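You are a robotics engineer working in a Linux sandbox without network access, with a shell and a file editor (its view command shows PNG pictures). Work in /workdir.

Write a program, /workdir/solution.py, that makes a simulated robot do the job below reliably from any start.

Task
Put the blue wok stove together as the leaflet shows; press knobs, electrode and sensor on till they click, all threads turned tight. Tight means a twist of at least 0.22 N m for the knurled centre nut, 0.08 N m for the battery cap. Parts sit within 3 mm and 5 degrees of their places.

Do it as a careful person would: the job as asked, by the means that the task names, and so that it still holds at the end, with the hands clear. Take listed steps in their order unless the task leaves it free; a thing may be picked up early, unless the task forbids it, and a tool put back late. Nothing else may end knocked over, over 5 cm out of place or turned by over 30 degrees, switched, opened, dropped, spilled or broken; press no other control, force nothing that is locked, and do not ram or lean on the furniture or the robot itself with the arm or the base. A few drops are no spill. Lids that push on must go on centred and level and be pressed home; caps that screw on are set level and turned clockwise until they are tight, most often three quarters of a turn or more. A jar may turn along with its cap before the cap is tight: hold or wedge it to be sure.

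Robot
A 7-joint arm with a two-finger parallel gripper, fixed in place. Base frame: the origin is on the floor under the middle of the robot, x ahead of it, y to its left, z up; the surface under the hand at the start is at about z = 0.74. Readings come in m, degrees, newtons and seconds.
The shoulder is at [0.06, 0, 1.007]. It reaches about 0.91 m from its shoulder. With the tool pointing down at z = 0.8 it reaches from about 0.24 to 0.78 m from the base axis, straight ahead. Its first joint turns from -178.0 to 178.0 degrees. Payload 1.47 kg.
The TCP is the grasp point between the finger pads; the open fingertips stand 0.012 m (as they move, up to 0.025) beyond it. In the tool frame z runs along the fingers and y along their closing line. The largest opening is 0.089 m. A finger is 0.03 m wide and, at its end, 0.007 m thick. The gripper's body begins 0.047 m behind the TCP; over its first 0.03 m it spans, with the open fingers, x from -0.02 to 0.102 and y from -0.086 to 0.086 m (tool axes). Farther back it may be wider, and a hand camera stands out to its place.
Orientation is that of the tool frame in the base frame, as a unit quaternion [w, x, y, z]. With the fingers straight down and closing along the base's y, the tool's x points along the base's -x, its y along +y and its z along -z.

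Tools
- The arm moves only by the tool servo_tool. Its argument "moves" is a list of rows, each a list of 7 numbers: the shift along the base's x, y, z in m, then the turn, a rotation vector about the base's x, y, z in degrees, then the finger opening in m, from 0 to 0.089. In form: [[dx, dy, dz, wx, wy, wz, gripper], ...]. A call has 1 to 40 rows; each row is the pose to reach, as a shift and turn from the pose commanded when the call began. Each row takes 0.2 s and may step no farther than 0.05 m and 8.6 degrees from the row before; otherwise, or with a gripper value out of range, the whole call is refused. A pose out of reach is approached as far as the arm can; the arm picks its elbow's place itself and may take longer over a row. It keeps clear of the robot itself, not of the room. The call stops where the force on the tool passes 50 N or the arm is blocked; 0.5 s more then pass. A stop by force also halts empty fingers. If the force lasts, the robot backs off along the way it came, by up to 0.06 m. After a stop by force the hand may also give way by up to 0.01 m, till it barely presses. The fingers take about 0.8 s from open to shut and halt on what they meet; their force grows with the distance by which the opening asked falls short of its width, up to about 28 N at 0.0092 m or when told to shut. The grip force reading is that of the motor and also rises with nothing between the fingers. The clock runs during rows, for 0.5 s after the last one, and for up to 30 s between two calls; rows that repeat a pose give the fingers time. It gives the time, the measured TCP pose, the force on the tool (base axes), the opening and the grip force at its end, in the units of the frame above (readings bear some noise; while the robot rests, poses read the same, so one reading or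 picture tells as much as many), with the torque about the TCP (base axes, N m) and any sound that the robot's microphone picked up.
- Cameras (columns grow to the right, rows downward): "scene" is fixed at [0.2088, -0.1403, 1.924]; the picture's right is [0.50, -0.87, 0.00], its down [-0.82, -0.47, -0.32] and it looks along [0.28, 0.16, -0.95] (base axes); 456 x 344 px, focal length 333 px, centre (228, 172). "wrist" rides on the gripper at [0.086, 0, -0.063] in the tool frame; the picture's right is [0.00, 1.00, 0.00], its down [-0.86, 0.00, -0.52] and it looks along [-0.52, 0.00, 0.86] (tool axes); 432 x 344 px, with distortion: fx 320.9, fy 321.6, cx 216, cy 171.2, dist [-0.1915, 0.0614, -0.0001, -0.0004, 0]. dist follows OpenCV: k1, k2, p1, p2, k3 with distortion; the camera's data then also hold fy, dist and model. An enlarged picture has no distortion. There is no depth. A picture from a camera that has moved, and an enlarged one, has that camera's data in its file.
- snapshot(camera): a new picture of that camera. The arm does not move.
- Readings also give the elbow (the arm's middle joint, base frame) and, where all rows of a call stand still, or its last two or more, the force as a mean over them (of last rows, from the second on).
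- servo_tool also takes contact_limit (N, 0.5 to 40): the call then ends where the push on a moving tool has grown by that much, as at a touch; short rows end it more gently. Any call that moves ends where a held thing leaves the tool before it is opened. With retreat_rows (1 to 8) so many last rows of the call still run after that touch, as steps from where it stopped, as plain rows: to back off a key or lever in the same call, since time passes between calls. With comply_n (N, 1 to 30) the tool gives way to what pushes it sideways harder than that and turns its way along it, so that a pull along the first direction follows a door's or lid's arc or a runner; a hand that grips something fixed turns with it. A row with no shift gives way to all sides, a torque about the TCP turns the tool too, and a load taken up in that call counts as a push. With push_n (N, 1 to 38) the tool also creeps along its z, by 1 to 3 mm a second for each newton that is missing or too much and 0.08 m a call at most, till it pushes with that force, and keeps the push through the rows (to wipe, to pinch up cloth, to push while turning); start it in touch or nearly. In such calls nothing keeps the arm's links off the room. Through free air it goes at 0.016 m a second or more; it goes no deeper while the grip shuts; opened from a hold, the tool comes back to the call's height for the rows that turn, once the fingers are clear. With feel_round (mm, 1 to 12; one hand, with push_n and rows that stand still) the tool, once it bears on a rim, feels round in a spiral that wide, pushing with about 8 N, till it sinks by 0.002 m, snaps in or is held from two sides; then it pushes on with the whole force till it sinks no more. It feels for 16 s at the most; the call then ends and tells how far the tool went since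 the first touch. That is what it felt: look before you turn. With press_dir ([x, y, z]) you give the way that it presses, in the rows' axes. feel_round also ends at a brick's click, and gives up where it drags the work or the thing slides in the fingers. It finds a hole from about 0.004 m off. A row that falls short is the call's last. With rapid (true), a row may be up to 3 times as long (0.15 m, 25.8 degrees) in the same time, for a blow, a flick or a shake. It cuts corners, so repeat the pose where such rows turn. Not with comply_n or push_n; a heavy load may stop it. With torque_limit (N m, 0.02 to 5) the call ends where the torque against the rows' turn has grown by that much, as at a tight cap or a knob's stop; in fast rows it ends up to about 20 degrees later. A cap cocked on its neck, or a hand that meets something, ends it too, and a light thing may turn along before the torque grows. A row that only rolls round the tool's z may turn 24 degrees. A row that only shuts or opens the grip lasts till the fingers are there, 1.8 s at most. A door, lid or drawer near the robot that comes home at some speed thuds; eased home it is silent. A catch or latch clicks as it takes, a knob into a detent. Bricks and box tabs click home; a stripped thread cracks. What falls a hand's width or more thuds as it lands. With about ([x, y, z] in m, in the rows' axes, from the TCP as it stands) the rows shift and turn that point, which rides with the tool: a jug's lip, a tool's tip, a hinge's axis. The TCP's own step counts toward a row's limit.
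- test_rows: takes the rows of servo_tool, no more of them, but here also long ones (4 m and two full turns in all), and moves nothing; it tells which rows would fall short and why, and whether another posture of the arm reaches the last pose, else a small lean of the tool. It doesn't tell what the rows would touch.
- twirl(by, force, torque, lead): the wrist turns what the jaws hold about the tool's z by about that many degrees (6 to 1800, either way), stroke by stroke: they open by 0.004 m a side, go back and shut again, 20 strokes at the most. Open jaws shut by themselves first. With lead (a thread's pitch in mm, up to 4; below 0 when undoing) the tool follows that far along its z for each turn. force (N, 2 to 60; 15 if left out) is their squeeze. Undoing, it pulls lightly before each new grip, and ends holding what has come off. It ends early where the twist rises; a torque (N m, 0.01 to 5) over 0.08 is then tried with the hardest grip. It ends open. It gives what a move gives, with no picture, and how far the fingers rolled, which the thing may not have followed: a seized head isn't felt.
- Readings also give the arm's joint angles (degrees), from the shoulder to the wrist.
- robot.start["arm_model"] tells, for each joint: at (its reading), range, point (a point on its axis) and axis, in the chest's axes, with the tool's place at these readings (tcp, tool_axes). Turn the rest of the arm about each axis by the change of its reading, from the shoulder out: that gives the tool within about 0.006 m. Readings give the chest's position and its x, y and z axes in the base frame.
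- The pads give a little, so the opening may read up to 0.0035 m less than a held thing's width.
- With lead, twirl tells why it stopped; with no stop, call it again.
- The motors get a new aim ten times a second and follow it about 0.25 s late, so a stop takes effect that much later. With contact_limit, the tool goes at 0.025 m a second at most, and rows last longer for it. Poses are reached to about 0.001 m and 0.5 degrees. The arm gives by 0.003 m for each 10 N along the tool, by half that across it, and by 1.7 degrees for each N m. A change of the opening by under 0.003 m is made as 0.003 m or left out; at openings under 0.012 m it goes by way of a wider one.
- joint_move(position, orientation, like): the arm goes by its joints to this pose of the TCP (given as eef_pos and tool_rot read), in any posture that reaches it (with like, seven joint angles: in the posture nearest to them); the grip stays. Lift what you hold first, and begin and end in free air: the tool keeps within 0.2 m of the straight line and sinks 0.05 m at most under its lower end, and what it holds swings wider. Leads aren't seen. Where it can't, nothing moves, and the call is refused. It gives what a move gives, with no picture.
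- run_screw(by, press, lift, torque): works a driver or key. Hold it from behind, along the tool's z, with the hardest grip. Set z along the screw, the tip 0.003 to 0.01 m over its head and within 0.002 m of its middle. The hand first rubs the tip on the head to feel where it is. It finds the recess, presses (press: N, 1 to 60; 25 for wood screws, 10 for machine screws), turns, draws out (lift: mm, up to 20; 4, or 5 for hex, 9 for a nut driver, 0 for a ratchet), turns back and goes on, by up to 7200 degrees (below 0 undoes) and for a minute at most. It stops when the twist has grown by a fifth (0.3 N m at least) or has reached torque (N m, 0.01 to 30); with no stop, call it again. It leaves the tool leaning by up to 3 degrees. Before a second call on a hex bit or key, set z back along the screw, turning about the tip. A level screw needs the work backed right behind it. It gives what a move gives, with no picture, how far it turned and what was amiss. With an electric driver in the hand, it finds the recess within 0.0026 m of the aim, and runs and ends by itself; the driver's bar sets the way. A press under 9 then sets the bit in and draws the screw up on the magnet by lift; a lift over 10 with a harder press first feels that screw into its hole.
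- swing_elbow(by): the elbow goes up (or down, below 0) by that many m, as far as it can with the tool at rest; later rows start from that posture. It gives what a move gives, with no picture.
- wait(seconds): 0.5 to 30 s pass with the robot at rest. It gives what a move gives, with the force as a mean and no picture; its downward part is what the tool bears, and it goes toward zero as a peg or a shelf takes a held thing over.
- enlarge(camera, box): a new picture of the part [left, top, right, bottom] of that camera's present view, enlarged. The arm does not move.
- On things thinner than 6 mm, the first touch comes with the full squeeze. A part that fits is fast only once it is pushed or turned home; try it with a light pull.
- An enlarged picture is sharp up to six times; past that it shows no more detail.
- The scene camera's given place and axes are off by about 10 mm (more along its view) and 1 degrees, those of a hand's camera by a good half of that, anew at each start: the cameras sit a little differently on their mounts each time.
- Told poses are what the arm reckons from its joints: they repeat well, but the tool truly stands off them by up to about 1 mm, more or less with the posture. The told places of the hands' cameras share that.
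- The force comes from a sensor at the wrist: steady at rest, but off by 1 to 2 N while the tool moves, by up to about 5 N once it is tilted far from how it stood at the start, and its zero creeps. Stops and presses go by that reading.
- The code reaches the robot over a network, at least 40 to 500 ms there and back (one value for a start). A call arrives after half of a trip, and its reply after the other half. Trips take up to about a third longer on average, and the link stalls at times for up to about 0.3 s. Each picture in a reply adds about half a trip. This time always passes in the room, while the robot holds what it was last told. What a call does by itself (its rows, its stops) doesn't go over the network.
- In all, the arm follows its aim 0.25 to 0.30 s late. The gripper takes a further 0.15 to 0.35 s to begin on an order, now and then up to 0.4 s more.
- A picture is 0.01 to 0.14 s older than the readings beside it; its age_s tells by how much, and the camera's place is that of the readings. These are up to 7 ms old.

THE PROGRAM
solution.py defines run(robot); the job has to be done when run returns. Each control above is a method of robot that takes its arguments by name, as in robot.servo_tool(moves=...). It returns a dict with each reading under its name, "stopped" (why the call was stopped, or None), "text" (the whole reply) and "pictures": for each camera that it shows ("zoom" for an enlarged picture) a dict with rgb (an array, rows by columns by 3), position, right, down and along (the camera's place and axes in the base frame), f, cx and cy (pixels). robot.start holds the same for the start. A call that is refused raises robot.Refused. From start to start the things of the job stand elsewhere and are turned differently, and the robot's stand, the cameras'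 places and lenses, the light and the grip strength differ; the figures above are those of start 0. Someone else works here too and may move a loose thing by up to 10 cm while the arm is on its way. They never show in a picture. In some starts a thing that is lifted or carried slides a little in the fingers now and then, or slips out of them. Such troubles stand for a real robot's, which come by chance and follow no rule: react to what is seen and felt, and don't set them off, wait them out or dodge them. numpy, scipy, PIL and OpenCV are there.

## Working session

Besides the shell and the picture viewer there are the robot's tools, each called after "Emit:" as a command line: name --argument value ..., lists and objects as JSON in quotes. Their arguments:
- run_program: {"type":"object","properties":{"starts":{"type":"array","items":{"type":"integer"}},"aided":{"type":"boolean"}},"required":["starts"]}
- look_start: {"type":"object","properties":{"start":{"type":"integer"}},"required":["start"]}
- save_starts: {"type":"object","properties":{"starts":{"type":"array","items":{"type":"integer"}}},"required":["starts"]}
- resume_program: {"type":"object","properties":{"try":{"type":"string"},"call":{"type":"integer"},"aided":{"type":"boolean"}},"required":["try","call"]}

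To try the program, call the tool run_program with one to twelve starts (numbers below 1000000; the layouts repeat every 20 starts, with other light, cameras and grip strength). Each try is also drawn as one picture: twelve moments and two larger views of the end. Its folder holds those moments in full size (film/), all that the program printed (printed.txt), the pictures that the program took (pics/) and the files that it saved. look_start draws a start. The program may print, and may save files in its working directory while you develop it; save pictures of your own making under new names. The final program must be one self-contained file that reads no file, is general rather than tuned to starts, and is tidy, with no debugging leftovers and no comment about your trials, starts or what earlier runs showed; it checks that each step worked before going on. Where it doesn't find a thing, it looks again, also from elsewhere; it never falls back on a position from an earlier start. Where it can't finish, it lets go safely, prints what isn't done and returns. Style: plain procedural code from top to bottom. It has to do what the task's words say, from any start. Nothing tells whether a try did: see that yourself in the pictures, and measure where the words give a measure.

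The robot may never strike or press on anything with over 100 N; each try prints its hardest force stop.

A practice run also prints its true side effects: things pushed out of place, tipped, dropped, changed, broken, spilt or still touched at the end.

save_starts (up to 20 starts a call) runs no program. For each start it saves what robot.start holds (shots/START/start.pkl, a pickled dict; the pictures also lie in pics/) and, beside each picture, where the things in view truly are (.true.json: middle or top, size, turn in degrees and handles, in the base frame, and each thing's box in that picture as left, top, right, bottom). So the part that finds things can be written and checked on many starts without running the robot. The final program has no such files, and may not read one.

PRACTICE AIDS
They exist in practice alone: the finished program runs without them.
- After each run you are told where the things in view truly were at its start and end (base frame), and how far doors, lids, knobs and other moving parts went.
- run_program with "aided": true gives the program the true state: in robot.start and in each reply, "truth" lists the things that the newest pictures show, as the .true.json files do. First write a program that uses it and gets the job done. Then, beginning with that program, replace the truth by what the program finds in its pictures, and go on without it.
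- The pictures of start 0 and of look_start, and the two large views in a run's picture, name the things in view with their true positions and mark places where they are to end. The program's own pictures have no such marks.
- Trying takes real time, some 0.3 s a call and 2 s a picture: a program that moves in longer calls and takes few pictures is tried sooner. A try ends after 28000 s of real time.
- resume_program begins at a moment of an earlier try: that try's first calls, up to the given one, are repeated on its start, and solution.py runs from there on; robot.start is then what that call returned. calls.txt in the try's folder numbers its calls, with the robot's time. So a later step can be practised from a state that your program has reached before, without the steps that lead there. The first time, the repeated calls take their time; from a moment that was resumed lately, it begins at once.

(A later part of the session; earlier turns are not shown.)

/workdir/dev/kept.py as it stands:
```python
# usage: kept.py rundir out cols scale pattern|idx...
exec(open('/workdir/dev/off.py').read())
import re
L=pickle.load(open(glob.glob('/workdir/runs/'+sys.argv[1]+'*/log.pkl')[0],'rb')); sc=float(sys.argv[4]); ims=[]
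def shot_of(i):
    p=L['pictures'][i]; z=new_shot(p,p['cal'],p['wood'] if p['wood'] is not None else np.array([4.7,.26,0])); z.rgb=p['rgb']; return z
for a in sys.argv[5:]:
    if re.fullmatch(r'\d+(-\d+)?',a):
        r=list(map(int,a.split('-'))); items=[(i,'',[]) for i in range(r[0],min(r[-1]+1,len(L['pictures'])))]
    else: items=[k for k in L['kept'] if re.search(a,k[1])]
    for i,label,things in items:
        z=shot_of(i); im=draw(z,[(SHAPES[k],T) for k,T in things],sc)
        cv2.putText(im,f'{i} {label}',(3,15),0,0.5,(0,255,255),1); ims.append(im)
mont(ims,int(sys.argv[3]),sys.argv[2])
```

Emit:
run_program --starts '[1,2,3,4,5,7,8,9]' --aided true

```text
start 1: the program ran to its end; ended at 1287 s after 576 calls; force stops 0; side effects: none; picture: runs/014_start1/film.png
truly, at the start (base frame, m): wok stove body middle [0.502, -0.011, 0.792], turned -89.0 degrees; drip pan middle [0.414, 0.239, 0.749], turned -100.0 degrees; air collar middle [0.583, 0.144, 0.749], turned -2.0 degrees; burner body middle [0.563, -0.237, 0.754], turned -75.0 degrees; large flame ring middle [0.416, 0.408, 0.753], turned -91.0 degrees; small flame ring middle [0.71, 0.167, 0.75], turned -104.0 degrees; burner cap middle [0.567, -0.475, 0.748], turned -67.0 degrees; wind shield middle [0.617, 0.33, 0.77], turned -90.0 degrees; igniter battery middle [0.586, -0.39, 0.765], turned 166.0 degrees; pan support middle [0.759, -0.366, 0.803], turned -28.0 degrees; pan support middle [0.742, -0.398, 0.803], turned -28.0 degrees; pan support middle [0.725, -0.43, 0.803], turned -28.0 degrees; pan support middle [0.708, -0.462, 0.803], turned -28.0 degrees; knurled centre nut middle [0.355, -0.34, 0.75], turned -165.0 degrees; spark electrode middle [0.419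, -0.323, 0.776], turned -77.0 degrees; battery cap middle [0.538, -0.345, 0.757], turned -7.0 degrees
truly, at the end (base frame, m): wok stove body middle [0.502, -0.011, 0.792], turned -89.0 degrees; drip pan middle [0.528, -0.011, 0.795], turned -110.0 degrees; burner body middle [0.528, -0.01, 0.821], turned -50.0 degrees; large flame ring middle [0.529, -0.01, 0.832], turned -140.0 degrees; small flame ring middle [0.529, -0.01, 0.833], turned -137.0 degrees; burner cap middle [0.527, -0.01, 0.857], turned -21.0 degrees; wind shield middle [0.528, -0.01, 0.81], turned -133.0 degrees; pan support middle [0.596, 0.059, 0.831], turned 46.0 degrees; pan support middle [0.598, -0.077, 0.831], turned -44.0 degrees; pan support middle [0.458, 0.057, 0.831], turned 136.0 degrees; pan support middle [0.46, -0.08, 0.831], turned -134.0 degrees; battery cap middle [0.375, -0.099, 0.821], turned 77.0 degrees; valve knob middle [0.373, 0.016, 0.797], turned 22.0 degrees; valve knob middle [0.372, 0.072, 0.797], turned 180.0 degrees; valve knob middle [0.374, -0.04, 0.797], turned 139.0 degrees
The stove is put together.

start 2: the program ran to its end; ended at 512 s after 265 calls; force stops 0; side effects: none; picture: runs/014_start2/film.png
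truly, at the start (base frame, m): wok stove body middle [0.45, -0.35, 0.792], turned -139.0 degrees; drip pan middle [0.512, -0.09, 0.749], turned -141.0 degrees; air collar middle [0.649, -0.3, 0.749], turned 51.0 degrees; burner body middle [0.347, -0.573, 0.754], turned -136.0 degrees; large flame ring middle [0.688, 0.072, 0.753], turned 36.0 degrees; small flame ring middle [0.593, -0.227, 0.75], turned -141.0 degrees; burner cap middle [0.128, -0.535, 0.748], turned 72.0 degrees; wind shield middle [0.757, -0.146, 0.77], turned 54.0 degrees; pan support middle [0.319, -0.68, 0.803], turned -45.0 degrees; pan support middle [0.294, -0.705, 0.803], turned -45.0 degrees; pan support middle [0.268, -0.731, 0.803], turned -45.0 degrees; pan support middle [0.242, -0.756, 0.803], turned -45.0 degrees; knurled centre nut middle [0.034, -0.578, 0.75], turned 23.0 degrees; battery cap middle [0.154, -0.665, 0.757], turned -58.0 degrees; valve knob middle [0.066, -0.438, 0.751], turned -68.0 degrees; valve knob middle [0.361, -0.103, 0.751], turned 167.0 degrees
truly, at the end (base frame, m): wok stove body middle [0.45, -0.35, 0.792], turned -139.0 degrees; drip pan middle [0.467, -0.37, 0.795], turned -160.0 degrees; burner body middle [0.467, -0.37, 0.821], turned -113.0 degrees; large flame ring middle [0.688, 0.072, 0.753], turned 36.0 degrees; small flame ring middle [0.593, -0.227, 0.75], turned -141.0 degrees; burner cap middle [0.128, -0.535, 0.748], turned 72.0 degrees; wind shield middle [0.757, -0.146, 0.77], turned 54.0 degrees; pan support middle [0.319, -0.68, 0.803], turned -45.0 degrees; pan support middle [0.294, -0.705, 0.803], turned -45.0 degrees; pan support middle [0.268, -0.731, 0.803], turned -45.0 degrees; pan support middle [0.242, -0.756, 0.803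], turned -45.0 degrees; knurled centre nut middle [0.467, -0.37, 0.851], turned 68.0 degrees; spark electrode middle [0.214, -0.385, 0.776], turned -134.0 degrees; flame sensor middle [0.18, -0.421, 0.776], turned -134.0 degrees; battery cap middle [0.154, -0.665, 0.757], turned -58.0 degrees; valve knob middle [0.066, -0.438, 0.751], turned -68.0 degrees
Not done: nut, large ring, small ring, burner cap, electrode, sensor, shield, support 1, support 2, support 3, support 4, battery, battery cap, knob 1, knob 2, knob 3

start 3: the program ran to its end; ended at 1259 s after 585 calls; force stops 0; side effects: none; picture: runs/014_start3/film.png
truly, at the start (base frame, m): wok stove body middle [0.524, 0.022, 0.792], turned -91.0 degrees; drip pan middle [0.426, 0.228, 0.749], turned -90.0 degrees; air collar middle [0.536, 0.182, 0.749], turned -29.0 degrees; burner body middle [0.602, -0.19, 0.754], turned -79.0 degrees; large flame ring middle [0.399, 0.415, 0.753], turned 73.0 degrees; small flame ring middle [0.745, 0.196, 0.75], turned -65.0 degrees; burner cap middle [0.793, -0.224, 0.748], turned 2.0 degrees; wind shield middle [0.635, 0.384, 0.77], turned 161.0 degrees; igniter battery middle [0.743, -0.274, 0.765], turned -174.0 degrees; pan support middle [0.618, -0.294, 0.803], turned -2.0 degrees; pan support middle [0.617, -0.33, 0.803], turned -2.0 degrees; pan support middle [0.616, -0.366, 0.803], turned -2.0 degrees; pan support middle [0.614, -0.402, 0.803], turned -2.0 degrees; knurled centre nut middle [0.367, -0.155, 0.75], turned 8.0 degrees; battery cap middle [0.554, -0.524, 0.757], turned 15.0 degrees; valve knob middle [0.376, -0.215, 0.751], turned -8.0 degrees
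truly, at the end (base frame, m): wok stove body middle [0.524, 0.022, 0.792], turned -91.0 degrees; drip pan middle [0.55, 0.022, 0.795], turned -104.0 degrees; burner body middle [0.551, 0.022, 0.821], turned -55.0 degrees; large flame ring middle [0.55, 0.022, 0.832], turned 27.0 degrees; small flame ring middle [0.55, 0.022, 0.833], turned -131.0 degrees; burner cap middle [0.55, 0.022, 0.857], turned 6.0 degrees; wind shield middle [0.55, 0.022, 0.81], turned 109.0 degrees; pan support middle [0.62, 0.09, 0.831], turned 44.0 degrees; pan support middle [0.618, -0.048, 0.831], turned -46.0 degrees; pan support middle [0.483, 0.092, 0.831], turned 134.0 degrees; pan support middle [0.481, -0.045, 0.831], turned -136.0 degrees; battery cap middle [0.394, -0.061, 0.821], turned 107.0 degrees; valve knob middle [0.397, 0.11, 0.797], turned 80.0 degrees; valve knob middle [0.396, 0.054, 0.797], turned 49.0 degrees; valve knob middle [0.395, -0.002, 0.797], turned 31.0 degrees
The stove is put together.

start 4: the program ran to its end; ended at 951 s after 528 calls; force stops 0; side effects: none; picture: runs/014_start4/film.png
truly, at the start (base frame, m): wok stove body middle [0.401, -0.296, 0.792], turned -133.0 degrees; drip pan middle [0.466, -0.056, 0.749], turned 129.0 degrees; air collar middle [0.563, -0.211, 0.749], turned 122.0 degrees; burner body middle [0.266, -0.464, 0.754], turned 138.0 degrees; large flame ring middle [0.655, 0.13, 0.753], turned -60.0 degrees; small flame ring middle [0.643, -0.094, 0.75], turned 38.0 degrees; burner cap middle [0.36, -0.541, 0.748], turned 32.0 degrees; wind shield middle [0.835, -0.169, 0.77], turned -48.0 degrees; igniter battery middle [0.331, -0.689, 0.765], turned 9.0 degrees; pan support middle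 [0.219, -0.564, 0.803], turned -47.0 degrees; pan support middle [0.193, -0.589, 0.803], turned -47.0 degrees; pan support middle [0.166, -0.613, 0.803], turned -47.0 degrees; pan support middle [0.14, -0.638, 0.803], turned -47.0 degrees; knurled centre nut middle [0.084, -0.552, 0.75], turned 108.0 degrees; battery cap middle [0.227, -0.36, 0.757], turned 9.0 degrees; valve knob middle [0.327, -0.075, 0.751], turned 39.0 degrees
truly, at the end (base frame, m): wok stove body middle [0.401, -0.296, 0.792], turned -133.0 degrees; drip pan middle [0.42, -0.313, 0.795], turned 111.0 degrees; burner body middle [0.421, -0.314, 0.821], turned 160.0 degrees; large flame ring middle [0.421, -0.314, 0.832], turned -117.0 degrees; small flame ring middle [0.421, -0.315, 0.833], turned 13.0 degrees; burner cap middle [0.42, -0.313, 0.857], turned 50.0 degrees; wind shield middle [0.42, -0.313, 0.81], turned -16.0 degrees; igniter battery middle [0.331, -0.689, 0.765], turned 9.0 degrees; pan support middle [0.518, -0.31, 0.831], turned 2.0 degrees; pan support middle [0.425, -0.411, 0.831], turned -88.0 degrees; pan support middle [0.417, -0.216, 0.831], turned 92.0 degrees; pan support middle [0.14, -0.638, 0.803], turned -47.0 degrees; spark electrode middle [0.473, -0.257, 0.82], turned 2.0 degrees; flame sensor middle [0.368, -0.371, 0.82], turned -173.0 degrees; battery cap middle [0.227, -0.36, 0.757], turned 9.0 degrees; valve knob middle [0.327, -0.075, 0.751], turned 39.0 degrees
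Not done: support 3, support 4, battery, battery cap, knob 1, knob 2, knob 3

start 5: the program ran to its end; ended at 1258 s after 551 calls; force stops 0; side effects: none; picture: runs/014_start5/film.png
truly, at the start (base frame, m): wok stove body middle [0.484, 0.03, 0.792], turned -90.0 degrees; drip pan middle [0.363, 0.255, 0.749], turned -87.0 degrees; air collar middle [0.492, 0.243, 0.749], turned 53.0 degrees; burner body middle [0.564, -0.192, 0.754], turned -166.0 degrees; large flame ring middle [0.352, 0.486, 0.753], turned 96.0 degrees; small flame ring middle [0.558, 0.259, 0.75], turned 92.0 degrees; burner cap middle [0.44, -0.153, 0.748], turned -173.0 degrees; wind shield middle [0.601, 0.478, 0.77], turned 120.0 degrees; igniter battery middle [0.773, -0.303, 0.765], turned 152.0 degrees; pan support middle [0.546, -0.355, 0.803], turned -8.0 degrees; pan support middle [0.541, -0.391, 0.803], turned -8.0 degrees; pan support middle [0.536, -0.426, 0.803], turned -8.0 degrees; pan support middle [0.531, -0.462, 0.803], turned -8.0 degrees; knurled centre nut middle [0.407, -0.422, 0.75], turned 28.0 degrees; spark electrode middle [0.4, -0.265, 0.776], turned -90.0 degrees; flame sensor middle [0.4, -0.315, 0.776], turned -90.0 degrees
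truly, at the end (base frame, m): wok stove body middle [0.484, 0.03, 0.792], turned -90.0 degrees; drip pan middle [0.51, 0.03, 0.795], turned -112.0 degrees; burner body middle [0.511, 0.03, 0.821], turned -141.0 degrees; large flame ring middle [0.51, 0.03, 0.832], turned 41.0 degrees; wind shield middle [0.51, 0.029, 0.81], turned 74.0 degrees; pan support middle [0.578, 0.099, 0.831], turned 45.0 degrees; pan support middle [0.579, -0.039, 0.831], turned -45.0 degrees; pan support middle [0.441, 0.098, 0.831], turned 135.0 degrees; pan support middle [0.442, -0.039, 0.831], turned -135.0 degrees; battery cap middle [0.355, -0.056, 0.821], turned 122.0 degrees; valve knob middle [0.355, 0.115, 0.797], turned 119.0 degrees; valve knob middle [0.355, 0.003, 0.797], turned -105.0 degrees; valve knob middle [0.355, 0.059, 0.797], turned -159.0 degrees
The stove is put together.

start 7: the program ran to its end; ended at 451 s after 259 calls; force stops 1, the hardest at 67 N; side effects: none; picture: runs/014_start7/film.png
truly, at the start (base frame, m): wok stove body middle [0.455, 0.032, 0.792], turned -89.0 degrees; drip pan middle [0.344, 0.257, 0.749], turned -102.0 degrees; air collar middle [0.52, 0.2, 0.749], turned 27.0 degrees; burner body middle [0.552, -0.195, 0.754], turned -78.0 degrees; large flame ring middle [0.357, 0.502, 0.753], turned -164.0 degrees; small flame ring middle [0.664, 0.215, 0.75], turned 6.0 degrees; wind shield middle [0.557, 0.417, 0.77], turned -96.0 degrees; igniter battery middle [0.712, -0.352, 0.765], turned -124.0 degrees; pan support middle [0.555, -0.35, 0.803], turned 18.0 degrees; pan support middle [0.566, -0.384, 0.803], turned 18.0 degrees; pan support middle [0.577, -0.418, 0.803], turned 18.0 degrees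; pan support middle [0.589, -0.453, 0.803], turned 18.0 degrees; spark electrode middle [0.421, -0.219, 0.776], turned -94.0 degrees; flame sensor middle [0.417, -0.269, 0.776], turned -94.0 degrees; valve knob middle [0.355, -0.141, 0.751], turned 37.0 degrees; valve knob middle [0.43, -0.156, 0.751], turned -70.0 degrees
truly, at the end (base frame, m): wok stove body middle [0.455, 0.032, 0.792], turned -89.0 degrees; drip pan middle [0.48, 0.031, 0.795], turned -126.0 degrees; burner body middle [0.481, 0.032, 0.821], turned -52.0 degrees; large flame ring middle [0.506, 0.166, 0.786], turned 147.0 degrees; small flame ring middle [0.664, 0.215, 0.75], turned 6.0 degrees; burner cap middle [0.446, -0.413, 0.748], turned -136.0 degrees; wind shield middle [0.557, 0.417, 0.77], turned -96.0 degrees; igniter battery middle [0.712, -0.352, 0.765], turned -124.0 degrees; pan support middle [0.555, -0.35, 0.803], turned 18.0 degrees; pan support middle [0.566, -0.384, 0.803], turned 18.0 degrees; pan support middle [0.577, -0.418, 0.803], turned 18.0 degrees; pan support middle [0.589, -0.453, 0.803], turned 18.0 degrees; knurled centre nut middle [0.481, 0.032, 0.845], turned 71.0 degrees; battery cap middle [0.333, -0.361, 0.757], turned 79.0 degrees; valve knob middle [0.355, -0.141, 0.751], turned 37.0 degrees; valve knob middle [0.43, -0.156, 0.751], turned -70.0 degrees
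STOP large ring

start 8: the program ran to its end; ended at 1267 s after 539 calls; force stops 0; side effects: none; picture: runs/014_start8/film.png
truly, at the start (base frame, m): wok stove body middle [0.399, -0.286, 0.792], turned -135.0 degrees; drip pan middle [0.507, -0.081, 0.749], turned -139.0 degrees; air collar middle [0.489, 0.051, 0.749], turned 135.0 degrees; burner body middle [0.307, -0.49, 0.754], turned -143.0 degrees; large flame ring middle [0.616, 0.126, 0.753], turned -93.0 degrees; small flame ring middle [0.573, -0.22, 0.75], turned -132.0 degrees; burner cap middle [0.324, -0.714, 0.748], turned 167.0 degrees; wind shield middle [0.77, -0.128, 0.77], turned 31.0 degrees; igniter battery middle [0.14, -0.351, 0.765], turned -67.0 degrees; pan support middle [0.2, -0.546, 0.803], turned -38.0 degrees; pan support middle [0.178, -0.574, 0.803], turned -38.0 degrees; pan support middle [0.156, -0.602, 0.803], turned -38.0 degrees; pan support middle [0.134, -0.631, 0.803], turned -38.0 degrees; knurled centre nut middle [0.022, -0.671, 0.75], turned -115.0 degrees; spark electrode middle [0.053, -0.43, 0.776], turned -98.0 degrees; flame sensor middle [0.046, -0.479, 0.776], turned -98.0 degrees
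truly, at the end (base frame, m): wok stove body middle [0.399, -0.285, 0.792], turned -135.0 degrees; drip pan middle [0.417, -0.303, 0.795], turned -160.0 degrees; burner body middle [0.418, -0.304, 0.821], turned -119.0 degrees; large flame ring middle [0.417, -0.304, 0.832], turned -138.0 degrees; small flame ring middle [0.417, -0.304, 0.833], turned 128.0 degrees; burner cap middle [0.417, -0.303, 0.857], turned -163.0 degrees; wind shield middle [0.418, -0.305, 0.81], turned -10.0 degrees; pan support middle [0.514, -0.303, 0.831], turned 0.0 degrees; pan support middle [0.417, -0.401, 0.831], turned -90.0 degrees; pan support middle [0.417, -0.207, 0.831], turned 90.0 degrees; pan support middle [0.32, -0.304, 0.831], turned -180.0 degrees; battery cap middle [0.247, -0.255, 0.821], turned 46.0 degrees; valve knob middle [0.368, -0.134, 0.797], turned 124.0 degrees; valve knob middle [0.328, -0.174, 0.797], turned -54.0 degrees; valve knob middle [0.289, -0.213, 0.797], turned 132.0 degrees
The stove is put together.

start 9: the program ran to its end; ended at 1106 s after 587 calls; force stops 0; side effects: none; picture: runs/014_start9/film.png
truly, at the start (base frame, m): wok stove body middle [0.525, 0.074, 0.792], turned -89.0 degrees; drip pan middle [0.415, 0.311, 0.749], turned -82.0 degrees; air collar middle [0.66, 0.241, 0.749], turned 76.0 degrees; burner body middle [0.662, -0.135, 0.754], turned -2.0 degrees; large flame ring middle [0.434, 0.479, 0.753], turned 108.0 degrees; small flame ring middle [0.574, 0.249, 0.75], turned 109.0 degrees; burner cap middle [0.496, -0.171, 0.748], turned 51.0 degrees; wind shield middle [0.673, 0.454, 0.77], turned -19.0 degrees; igniter battery middle [0.373, -0.1, 0.765], turned -117.0 degrees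; pan support middle [0.663, -0.282, 0.803], turned 11.0 degrees; pan support middle [0.67, -0.317, 0.803], turned 11.0 degrees; pan support middle [0.677, -0.353, 0.803], turned 11.0 degrees; pan support middle [0.684, -0.388, 0.803], turned 11.0 degrees; knurled centre nut middle [0.398, -0.403, 0.75], turned -66.0 degrees; spark electrode middle [0.552, -0.264, 0.776], turned -88.0 degrees; flame sensor middle [0.554, -0.313, 0.776], turned -88.0 degrees
truly, at the end (base frame, m): wok stove body middle [0.525, 0.074, 0.792], turned -89.0 degrees; drip pan middle [0.551, 0.074, 0.795], turned -108.0 degrees; burner body middle [0.551, 0.075, 0.821], turned 25.0 degrees; large flame ring middle [0.552, 0.074, 0.832], turned 70.0 degrees; small flame ring middle [0.551, 0.074, 0.833], turned 65.0 degrees; burner cap middle [0.552, 0.075, 0.857], turned 77.0 degrees; wind shield middle [0.551, 0.075, 0.81], turned -33.0 degrees; pan support middle [0.62, 0.144, 0.831], turned 46.0 degrees; pan support middle [0.62, 0.006, 0.831], turned -44.0 degrees; pan support middle [0.482, 0.143, 0.831], turned 136.0 degrees; pan support middle [0.484, 0.005, 0.831], turned -135.0 degrees; battery cap middle [0.397, -0.013, 0.821], turned 172.0 degrees; valve knob middle [0.396, 0.102, 0.797], turned -54.0 degrees; valve knob middle [0.396, 0.046, 0.797], turned -18.0 degrees; valve knob middle [0.395, 0.158, 0.797], turned -58.0 degrees
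The stove is put together.
```

```bash
cd /workdir; python3 dev/sum.py 014
```

```text
# 014_start1 The stove is put together. END 1286.9 cpu 61
   pan: hover [5.73 -5.35 0.] 0.07 TRUE [31.14 -48.13 0.] tilt 0 z [0, 18] | LOST pan [412.17 241.47 740.] [(([449., 188., 9.]), 'tilt', 0)] | found pan [(([448.1 , 190.25, 0.]), 0.93)] | PLAN
   nut: ended [0.32 -0.25 -0.05] 0.4 0.59 TRUE [0.7 -2.46 -0.5] tilt 0 z [95, 116]
   sensor: slide [0.1, 0.0, -0.1, -0.0, -0.2, 0.0] [0.39, 0.4] T[-0.6, -2.7, 0.7, 0.0]
   support 1: ended [0.4 0.78 -0.79] 0.5 0.76 TRUE [1.22 -2.56 -0.35] tilt 0 z [40, 143]
   support 2: ended [-0.59 -0.27 -2.12] 0.9 0.77 TRUE [0.17 -1.21 -0.35] tilt 0 z [40, 143]
   support 3: ended [1.38 -1.38 -1.96] 3.0 0.79 TRUE [2.64 -2.54 -0.35] tilt 3 z [37, 145] | PLAN
   support 4: ended [-1.2 0.82 -1.95] 0.2 0.77 TRUE [0.83 -1.44 -0.35] tilt 0 z [40, 143]
# 014_start2 or, shield, support 1, support 2, support 3, support 4, battery, battery cap, knob 1, knob 2, knob 3 END 512.1 cpu 36
   nut: screwed 2200 0 [0.1 -0.2 0.2] | PLAN | PLAN | hover [-4.38 0.7 0.] 0.51 TRUE [3.02 -4.04 5.49] tilt 0 z [100, 121] | PLAN | hover [2.69 1.81 0.] 0.49 TRUE [2.54 -4.03 5.49] tilt 0 z [100, 121] | PLAN | hover [2.94 0.94 0.] 0.5 TRUE [1.78 -4.57 5.49] tilt 0 z [100, 121]
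# 014_start3 The stove is put together. END 1258.8 cpu 60
   pan: low[0.0, 0.0] h3.4 | slide [-0.1, 0.0, 3.3, 0.5, -0.4, 0.0] [0.7, 0.7] T[-0.4, -0.1, 0.3, 1.0]
   support 2: ended [-0.81 -1.21 -2.76] 0.7 0.8 TRUE [-0.54 0.21 -0.35] tilt 0 z [40, 143] | PLAN | ended [0.16 -0.8 -2.37] 0.8 0.79 TRUE [0.39 -0.1 -0.35] tilt 0 z [40, 143]
   battery cap: PLAN None | PLAN | PLAN
# 014_start4 Not done: support 3, support 4, battery, battery cap, knob 1, knob 2, knob 3 END 950.6 cpu 58
   small ring: ended [0.61 -0.82 0.08] 0.6 0.72 TRUE [0.07 -2.85 0.] tilt 0 z [83, 103]
   electrode: ended [1.43 1.01 1.99] 0.4 0.63 TRUE [-0.45 -2.2 -0.3] tilt 0 z [52, 108]
   sensor: slide [-0.0, 0.0, 0.0, -0.1, -0.2, -0.0] [0.36, 0.38] T[-1.7, -2.3, 1.0, 0.0]
   shield: stopped: stopped in row 7: the held thing left the tool; the commanded pose is now the measured one [-0.4 -0.6 -0.1] | LOST shield [834.19 -168.22 773.36] [(([835., -170., 30.]), 'tilt', 0)] | found shield [(([834.84, -168.35, 0.]), 0.81)] | PLAN
   support 1: stove [0.06 0. 0.01] 0.33
   support 2: ended [-1.37 -1.01 -2.17] 0.3 0.77 TRUE [-1.19 -2.06 -0.35] tilt 0 z [40, 143] | PLAN | ended [-0.84 1.7 -2.99] 2.7 0.78 TRUE [0.35 -0.26 -0.35] tilt 3 z [37, 145] | PLAN | ended [-0.8 -1.01 -2.78] 0.4 0.76 TRUE [0.3 -2.01 -0.35] tilt 0 z [40, 143] | PLAN | ended [-0.98 -0.56 -2.38] 0.3 0.76 TRUE [0.09 -2.02 -0.35] tilt 0 z [40, 143]
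   support 3: low[0.0, 0.0] h29.9 | low[3.0, 0.0] h4.7 | ended [-1. -2.27 -2.7] 3.3 0.79 TRUE [-0.46 -3.71 -0.35] tilt 4 z [37, 145] | PLAN | ended [-1.58 0.74 -2.62] 0.7 0.77 TRUE [-0.34 -0.76 -0.35] tilt 0 z [40, 143] | PLAN | ended [-1.77 0.82 -2.59] 0.6 0.78 TRUE [-0.78 -0.58 -0.35] tilt 0 z [40, 143] | PLAN | ended [-1.67 0.68 -2.7] 0.7 0.77 TRUE [-0.69 -1.75 -0.35] tilt 0 z [40, 143] | PLAN | ended [-1.22 0.79 -2.8] 0.6 0.77 TRUE [0.54 -0.82 -0.35] tilt 0 z [40, 143]
# 014_start5 The stove is put together. END 1257.4 cpu 57
   burner: slide [0.2, 0.1, -0.3, 0.0, 0.3, -0.0] [0.69, 0.69] T[-2.5, -0.6, 0.1, 0.0]
   small ring: NOT ARRIVED [0.27 -0.47 -0.04 0.45 -0.13 -0.48] [4.6, 0.8, -1.0, 126.4, 0.5, 52.8, 7.8] clock: 549.0
   burner cap: slide [-0.2, -0.0, 0.2, -0.1, -0.2, -0.0] [0.72, 0.72] T[-2.4, 0.2, -0.2, 0.0]
   sensor: ended [-0.08 1.37 -2.] 0.2 0.4 TRUE [-1.9 0.61 -0.3] tilt 0 z [52, 108]
   support 1: ended [-0.84 1.41 -0.91] 0.7 0.75 TRUE [-2.76 0.97 -0.35] tilt 0 z [40, 143]
   battery: slide [0.6, -0.0, 7.1, 0.4, -5.1, 0.2] [0.22, 0.27] T[-2.8, 0.4, 7.2, 1.0]
# 014_start7 STOP large ring END 450.8 cpu 41
   large ring: stopped: stopped in row 18: the force on the tool passed its limit at 67 N (the readings are from after the stop); the commanded pose is now the measured one [0. -1.3 0.5 | NOT ARRIVED [16.66 -47.26 -24.37 3.14 3.62 -5.07] [11.9, -5.1, 4.3, 129.3, 3.9, 51.8, 2.7] clock: 419.4 | LOST large ring [497.7 82.87 900.3] [(([510., 150., 65.]), 'tilt', 51)] | found large ring [] | found large ring [] | found large ring [] | found large ring [] | found large ring [] | found large ring [] | found large ring [] | found large ring [] | found large ring [] | found large ring [] | STOP large ring
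# 014_start8 The stove is put together. END 1267.2 cpu 58
   nut: down [0.51 0.02 -1.67 0. 0. -0.22] [-0.4 -0.2 -0.1]
   support 1: stove [0.22 0. 0.02] 0.34
   support 2: ended [-1.14 -0.4 -1.91] 0.6 0.78 TRUE [0.15 -0.12 -0.35] tilt 0 z [40, 143]
# 014_start9 The stove is put together. END 1105.7 cpu 64
   pan: stopped: stopped in row 7: the held thing left the tool; the commanded pose is now the measured one [-0.1 -0.3 0.2] | LOST pan [415.28 310.5 775.1] [(([412., 313., 9.]), 'tilt', 0)] | found pan [(([412.1 , 313.64, 0.]), 0.93)] | PLAN
   support 1: stove [0.03 -0.06 -0.] 0.33
   support 4: ended [-0.89 0.28 -2.39] 0.3 0.75 TRUE [0.65 -1.13 -0.35] tilt 0 z [40, 143]
   knob 1: stove [-0.32 -0.15 0.03] 0.29
```

```bash
cd /workdir && sed -n '/^== large/,/LOST/p' runs/014_start7/trace.txt | cut -c1-200; sed -n '/^== nut/,+14p' runs/014_start2/trace.txt | cut -c1-200; head -c 600 runs/014_start2/calls.txt; grep -n twirl runs/014_start2/calls.txt | head -3 | cut -c1-200; python3 dev/kept.py 014_start7 tmp/a.png 3 1 "large ring" 52-56
```

```text
== large ring 401.7
  plan large ring [0.0, -1.0, 0.0, 180.0, 175.0, 25.0, 4.5] 6.9
   travel at 165 16
  hover [-0.22  0.59  0.  ] 0.75 TRUE [0.69 0.55 0.  ] tilt 0 z [0, 26]
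  down [-0.48  0.45  0.67  0.    0.   -0.25] [0.  0.5 0.3]
  shut 16.0 [-0.3  0.7  0.7]
  held [ 0.27 -0.47] free [-0.08  0.06  0.12 -0.02 -0.27  0.02] 0.66
   travel at 171 15
   stopped: stopped in row 18: the force on the tool passed its limit at 67 N (the readings are from after the stop); the commanded pose is now the measured one [ 0.  -1.3  0.5]
   NOT ARRIVED [ 16.66 -47.26 -24.37   3.14   3.62  -5.07] [11.9, -5.1, 4.3, 129.3, 3.9, 51.8, 2.7] clock: 419.4
eef_pos: [0.4862, 0.1331, 0.9345]
tool_rot: [-0.029, 0.994, 0.098, 0.03]
ft_force: [0.0, -1.3, 0.5]
wrist_torque: [0.03, -0.03, 0.0]
width: 0.0
grasp_force: 22.0
joint angles: [11.9, -5.1, 4.3, 129.3, 3.9, 51.8, 2.7]
elbow: [0.0852, 0.0091, 1.303]
joints allow a turn about the tool's z of: [170.0, -180.0]
chest position: [0.0002, -0.0005, 1.0071]
chest axes: [[1.0, -0.0003, -0.0001], [0.0003, 1.0, 0.0003], [0.0001, -0.0003, 1.0]]
stops so far: 1, the hardest at 67 N
stopped in row 18: the force on the tool passed its limit at 67 N (the readings are from after the stop); the commanded pose is now the measured one
  LOST large ring [497.7   82.87 900.3 ] [(array([510., 150.,  65.]), 'tilt', 51)]
== nut 136.2
  plan nut [0.0, 0.0, 0.0, 178.0, 243.0, 25.0, 4.9] 7.5
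   travel at 145 15
  hover [0.52 0.29 0.  ] 0.57 TRUE [-0.48 -0.13 -0.5 ] tilt 0 z [0, 21]
  down [ 0.25 -0.61  0.32  0.06 -0.41  0.19] [0.2 0.1 0.2]
  shut 31.6 [-0.1 -0.1  0.3]
  held [0.47 0.17] free [ 0.37  0.03 -0.32  0.08  0.1   0.  ] 0.49
   travel at 153 19
  stove [-0.19 -0.18  0.04] 0.65
  slide [-0.78 -0.05  0.43  0.04 -1.28 -0.02] 0.54 0.54 TRUE [1.61 0.29 0.51] tilt 1 z [126, 148]
  lowered [0 0 0] [-1.67  0.44] -1.1 [-1.1 -1.3 -4.1]
  screwed 2200 0 [ 0.1 -0.2  0.2]
  stove [-0.41 -0.03  0.08] 0.64
  ended [-0.52 -0.05  0.01] 0.3 0.38 TRUE [ 0.29 -0.48 -0.5 ] tilt 0 z [95, 116]
  plan nut [0.0, 0.0, 0.0, 178.0, 243.0, 7.3, 4.9] 9.0
1 1.4 s servo_tool
2 1.4 s snapshot
3 5.3 s joint_move
4 5.4 s enlarge
5 5.5 s enlarge
6 5.6 s enlarge
7 5.7 s enlarge
8 8.0 s joint_move
9 8.0 s enlarge
10 8.1 s enlarge
11 8.2 s enlarge
12 8.3 s enlarge
13 10.5 s joint_move
14 10.6 s enlarge
15 10.7 s enlarge
16 10.8 s enlarge
17 10.9 s enlarge
18 12.4 s joint_move
19 12.5 s enlarge
20 12.6 s enlarge
21 12.7 s enlarge
22 12.8 s enlarge
23 24.5 s joint_move
24 24.5 s enlarge
25 24.6 s enlarge
26 24.7 s enlarge
27 24.8 s enlarge
28 27.5 s joint_move
29 27.6 s enlarge
30 27.7 s enlarge
31 27.8 s enlarge
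32 27.9 s enlarge
33 30.4 s joint_move
34117:117 168.0 s twirl
122:122 182.6 s twirl
127:127 197.2 s twirl
```

View /workdir/runs/014_start7/film.png

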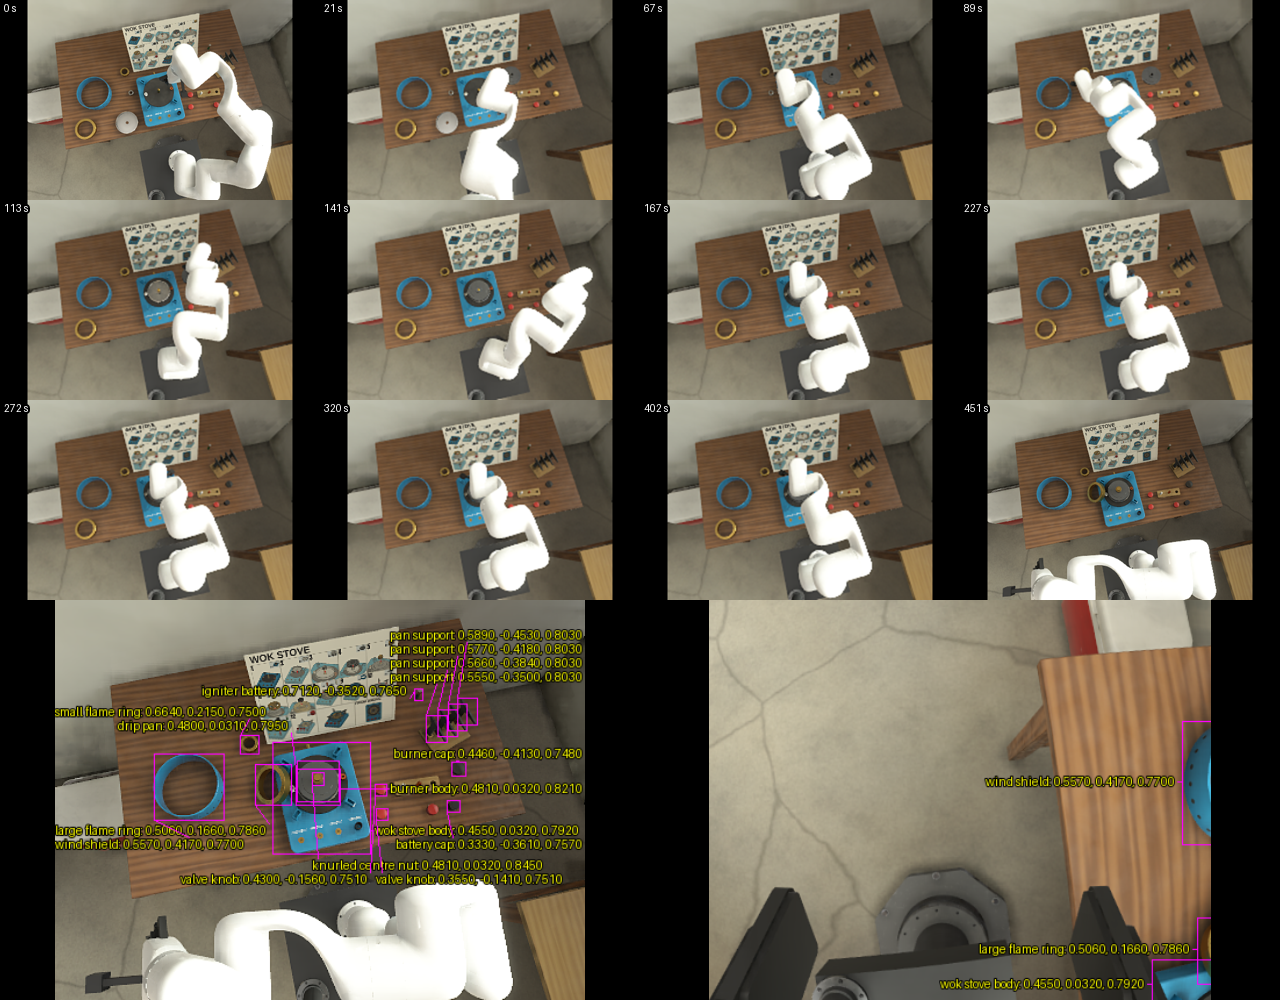

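```bash
cd /workdir && wc -l src/*.py && cat src/p0_head.py && cat src/p3_motion.py
```

```text
   38 src/dbg.py
   86 src/p0_head.py
  212 src/p1_shapes.py
  379 src/p2_vision.py
  242 src/p3_motion.py
  281 src/p4_survey.py
  487 src/p5_job.py
 1725 total
"""Puts the blue wok stove together as its leaflet shows.

Everything is measured with the wrist camera, by fitting models of the parts to its pictures.
Lengths are in mm and angles in degrees; a pose is a 4 x 4 matrix in the robot's base frame.
"""
from types import SimpleNamespace

import cv2
import numpy as np
from scipy.optimize import least_squares
from scipy.spatial import cKDTree
from scipy.spatial.transform import Rotation

TABLE = 740.0


# ---------------------------------------------------------------------------------------------
# Poses
# ---------------------------------------------------------------------------------------------

def turn(vector):
    """The rotation matrix of a rotation vector."""
    return Rotation.from_rotvec(vector, degrees=True).as_matrix()


def turn_between(a, b):
    """The rotation vector that takes the axes of pose a to those of pose b."""
    return Rotation.from_matrix(b[:3, :3] @ a[:3, :3].T).as_rotvec(degrees=True)


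def pose(place=(0, 0, 0), yaw=0.0, axes=np.eye(3)):
    """A pose at a place, with the given axes turned by yaw about the vertical."""
    matrix = np.eye(4)
    matrix[:3, :3] = turn([0, 0, yaw]) @ axes
    matrix[:3, 3] = place
    return matrix


def step(change):
    """The pose that shifts by change[:3] and turns by the rotation vector change[3:]."""
    return pose(change[:3], axes=turn(change[3:]))


def raised(frame, height):
    return pose((0, 0, height)) @ frame


def inverse(frame):
    return np.linalg.inv(frame)


def apply(frame, points):
    return np.asarray(points, float) @ frame[:3, :3].T + frame[:3, 3]


def length(vectors):
    return np.linalg.norm(vectors, axis=-1)


def wrap(angle):
    return (angle + 180) % 360 - 180


def heading(vector):
    return float(np.degrees(np.arctan2(vector[1], vector[0])))


def towards(angle):
    return np.array([np.cos(np.radians(angle)), np.sin(np.radians(angle)), 0.0])


def tilt(frame):
    """The angle between a pose's z axis and the vertical."""
    return float(np.degrees(np.arccos(np.clip(frame[2, 2], -1, 1))))


def grid(*ranges):
    """Every combination of the given values, one to a row."""
    return np.stack(np.meshgrid(*ranges, indexing="ij"), -1).reshape(-1, len(ranges)).astype(float)


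def spread(half, spacing):
    """Evenly spaced values from -half to half, with zero among them."""
    count = int(round(half / spacing))
    return np.arange(-count, count + 1) * spacing


# ---------------------------------------------------------------------------------------------
# Moving the arm and taking pictures
# ---------------------------------------------------------------------------------------------

SHOULDER = np.array([60.0, 0.0, 1007.0])
DOWN = np.diag([-1.0, 1.0, -1.0])
WIDE_OPEN = 88.0

# What the program knows: the robot's last readings, its camera, and where the things are.
state = SimpleNamespace()


def note(reply):
    """Keep the readings of a reply."""
    w, x, y, z = reply["tool_rot"]
    state.told_place = np.array(reply["eef_pos"]) * 1000
    state.hand = pose(state.told_place - state.offset,
                      axes=Rotation.from_quat([x, y, z, w]).as_matrix())
    state.opening = reply["width"] * 1000
    state.clicked |= "snap" in reply["text"] or "click" in reply["text"]
    state.force = np.array(reply["ft_force"])  #DBG
    state.reply = reply  #DBG
    if len(reply['text'].split('\n')) and any(k in reply['text'] for k in ('sound', 'heard', 'click', 'thud', 'crack')): trace('   HEARD', [l for l in reply['text'].split('\n') if any(k in l for k in ('sound', 'heard', 'click', 'thud', 'crack'))])  #DBG
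    if reply.get('stopped') and 'as was asked' not in reply['stopped'] and 'torque asked' not in reply['stopped']: trace('   stopped:', reply['stopped'], state.force)  #DBG
    return reply


def bearing(place):
    """The direction in which the shoulder sees a place."""
    return heading(place[:2] - SHOULDER[:2])


def hand_yaw(hand):
    return heading(hand[:3, 1]) - 90


def hand_axes(yaw, lean):
    """The fingers point down, then lean backwards about their closing line, and turn by yaw."""
    return turn([0, 0, yaw]) @ turn([0, lean, 0]) @ DOWN


def wrist_roll(hand):
    """The hand's yaw from the arm's plane; the last joint cannot take it through zero."""
    return (hand_yaw(hand) - bearing(apply(hand, [0, 0, -247]))) % 360


def spare_reach(hand):
    """How much farther the arm could stretch with the hand held like this."""
    along = hand[:3, 2]
    flange = apply(hand, [0, 0, -247]) - SHOULDER
    out = towards(heading(flange))
    out = out - along * (out @ along)
    return 648.8 - float(length(flange - 76 * out / length(out)))


def reachable(hand):
    nearest = length(apply(hand, [[0, 0, 0], [0, 0, -247], [100, 0, -90]])[:, :2]).min()
    return spare_reach(hand) > 6 and 10 < wrist_roll(hand) < 350 and nearest > 215


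def within_reach(hand):
    """A pose drawn in towards the robot as far as the arm's length demands."""
    return pose(-towards(bearing(hand[:3, 3])) * 1.2 * max(0, 4 - spare_reach(hand))) @ hand


def follow(path, **options):
    """Lead the tool through poses that lie one row apart, until something stops it."""
    while True:
        rows = []
        while len(rows) < min(len(path), 40):
            change = turn_between(state.hand, path[len(rows)])
            if length(change) > 165:
                break
            rows.append([*((path[len(rows)] - state.hand)[:3, 3] / 1000), *change, state.asked / 1000])
        reply = note(state.robot.servo_tool(moves=np.array(rows).tolist(), **options))
        reached, path = path[len(rows) - 1], path[len(rows):]
        if reply["stopped"] or not path or not arrived(reached, 4):
            return reply


def arrived(target, within):
    return (length((state.hand - target)[:3, 3]) < within
            and length(turn_between(state.hand, target)) < within / 3)


def line(start, end, stride):
    """Poses at most a stride apart on the straight way from one pose to another."""
    shift, change = (end - start)[:3, 3], turn_between(start, end)
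    count = int(max(1, np.ceil(length(shift) / stride), np.ceil(length(change) / 7)))
    return [pose(start[:3, 3] + shift * t, axes=turn(change * t) @ start[:3, :3])
            for t in np.arange(1, count + 1) / count]


def move(target, stride=30.0, **options):
    return follow(line(state.hand, target, stride), **options)


def move_exactly(target):
    """Go straight to a pose, and make up for what the arm then still lacks."""
    for _ in range(3):
        reply = follow(line(state.hand, target, 20) + [target])
        if reply["stopped"] or arrived(target, 0.45):
            break
    return arrived(target, 2)


def set_opening(opening):
    state.asked = float(np.clip(opening, 0, WIDE_OPEN))
    return follow([state.hand])


def swing(target):
    """Go by the joints to a pose high in the air, with the elbow over the arm's plane."""
    x, y, z, w = Rotation.from_matrix(target[:3, :3]).as_quat()
    like = [bearing(apply(target, [0, 0, -247])), 10, 0, 90, 0, 70, 180 - wrist_roll(target)]
    try:
        note(state.robot.joint_move(position=((target[:3, 3] + state.offset) / 1000).tolist(),
                                    orientation=[float(w), float(x), float(y), float(z)],
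                                    like=[float(angle) for angle in like]))
    except state.robot.Refused:
        return False
    return arrived(target, 6)


def arc(start, end):
    """Poses on a way round the robot that keeps within reach and within the wrist's range."""
    polar = []
    for hand in (start, end):
        place, yaw = hand[:3, 3], hand_yaw(hand)
        roll = wrist_roll(hand) + wrap(yaw - bearing(place) - wrist_roll(hand))
        lean = turn_between(pose(axes=DOWN), pose(yaw=-yaw) @ hand)
        polar.append(np.array([bearing(place), length(place[:2] - SHOULDER[:2]), place[2], roll, *lean]))
    fine = []
    for t in np.linspace(0, 1, 240):
        angle, radius, height, roll, *lean = polar[0] + (polar[1] - polar[0]) * t
        place = SHOULDER * [1, 1, 0] + radius * towards(angle) + [0, 0, height]
        fine.append(within_reach(pose(place, angle + roll, turn(lean) @ DOWN)))
    effort = np.cumsum([0] + [max(length((b - a)[:3, 3]) / 42, length(turn_between(a, b)) / 7.2)
                              for a, b in zip(fine, fine[1:])])
    marks = np.r_[0.4, np.arange(1.1, effort[-1] - 1, 0.95), effort[-1] - 0.9, effort[-1] - 0.3]
    return [fine[np.searchsorted(effort, mark)] for mark in marks if effort[-1] > 2] + line(
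        fine[-2 if effort[-1] > 2 else 0], fine[-1], 40)


def clearance(hand, opening, cloud):
    """The least distance, up to 25, between the hand and the table or a cloud of points."""
    boxes = np.vstack([finger_boxes(opening), BODY_BOXES])
    local = (cloud - hand[:3, 3]) @ hand[:3, :3]
    x, y, z = local.T
    local = local[(np.abs(y) < 115) & (((np.abs(x) < 41) & (z < 50)) | ((np.abs(x) < 135) & (z < -22)))]
    outside = np.maximum(boxes[:, 0] - local[:, None], local[:, None] - boxes[:, 1])
    gaps = np.sqrt(np.einsum("ijk,ijk->ij", *[np.maximum(outside, 0)] * 2))
    lowest = (boxes * hand[2, :3]).min(1).sum(1).min() + hand[2, 3]
    return float(min(gaps.min(initial=25), 8 * (lowest - TABLE)))


def cloud_without(name=None):
    """Points on all the known things but one."""
    return np.vstack([np.zeros((0, 3))] + [apply(thing.frame, thing.form.hull)
                                           for key, thing in state.things.items() if key != name])


def travel(target, carried=None):
    """Go up, across and down to a pose, high enough for the hand and what it carries."""
    cloud = cloud_without(carried)
    load = np.zeros((1, 3))
    if carried:
        load = apply(state.in_hand, state.things[carried].form.hull)
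        load = load[some(len(load), 150)]
    for height in max(state.hand[2, 3], target[2, 3]) + np.arange(0, 300, 15):
        start, end = (raised(hand, height - hand[2, 3]) for hand in (state.hand, target))
        way = arc(start, end)
        if all(passes(hand, load, cloud) for hand in way[1:-1]):
            break
    trace('   travel at', round(height - TABLE), len(way))  #DBG
    up = line(state.hand, start, 35) if height > state.hand[2, 3] + 1 else []
    down = line(end, target, 30) if height > target[2, 3] + 1 else []
    reply = follow([within_reach(hand) for hand in up + way + down] + [target])
    if not arrived(target, 2): trace('   NOT ARRIVED', vec(inverse(target) @ state.hand), reply['joint angles'], reply['text'])  #DBG
    return not reply["stopped"] and arrived(target, 4)


def rise_clear():
    """Take the hand up, well over everything on the table."""
    height = TABLE + 330 - state.hand[2, 3]
    if height > 0:
        follow([within_reach(hand) for hand in line(state.hand, raised(state.hand, height), 30)])


def passes(hand, load, cloud):
    """Whether the hand and its load keep well over everything near them."""
    points = apply(hand, load)
    low, high = points.min(0) - 30, points.max(0) + 30
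    under = ((cloud[:, :2] > low[:2]) & (cloud[:, :2] < high[:2])).all(1)
    return (cloud[under, 2].max(initial=TABLE) < points[:, 2].min() - 20
            and clearance(hand, max(state.opening, state.asked), cloud) > 20)


def take_picture(box):
    """An enlarged picture from the wrist; its camera's place also tells the hand's pose finely."""
    picture = state.robot.enlarge(camera="wrist", box=[float(edge) for edge in box])
    state.truth = picture.get('truth')  #DBG
    picture = picture["pictures"]["zoom"]
    state.hand = told_camera(picture) @ inverse(CAMERA_MOUNT)
    state.offset = state.told_place - state.hand[:3, 3]
    picture["opening"] = state.opening
    record(picture)  #DBG
    return picture


def ready(picture):
    return new_shot(picture, state.calibration, state.wood)


def quarter_pictures():
    width, height = state.picture_size
    return [take_picture([x * width, y * height, (x + 0.53) * width, (y + 0.53) * height])
            for x in (0.001, 0.469) for y in (0.001, 0.469)]


def look(points=None, margin=0.0):
    """A picture of the whole view, or enlarged to hold some points with a margin round them."""
    half = state.picture_size / 2 - 1
    centre = state.picture_size / 2
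    if points is not None:
        seen = apply(inverse(state.hand @ CAMERA_MOUNT @ state.calibration), points)
        depth = np.maximum(seen[:, 2:], 30)
        rays = seen[:, :2] / depth
        pixels = centre + state.focal * rays / (1 + 0.17 * (rays ** 2).sum(1, keepdims=True))
        pad = margin * state.focal / depth.min() + 4
        low, high = np.maximum(pixels.min(0) - pad, 0), np.minimum(pixels.max(0) + pad, 2 * centre)
        half = half * np.clip(((high - low) / 2 / half).max(), 0.25, 1)
        centre = np.clip((low + high) / 2, half + 0.5, 2 * centre - half - 0.5)
    return ready(take_picture([*(centre - half), *(centre + half)]))


def viewpoint(place, distance, yaw, lean):
    """The hand's pose from which its camera looks at a place from a distance."""
    camera = pose(axes=hand_axes(yaw, lean)) @ CAMERA_MOUNT
    return pose(place - camera[:3, 2] * distance - camera[:3, 3], axes=hand_axes(yaw, lean))
```

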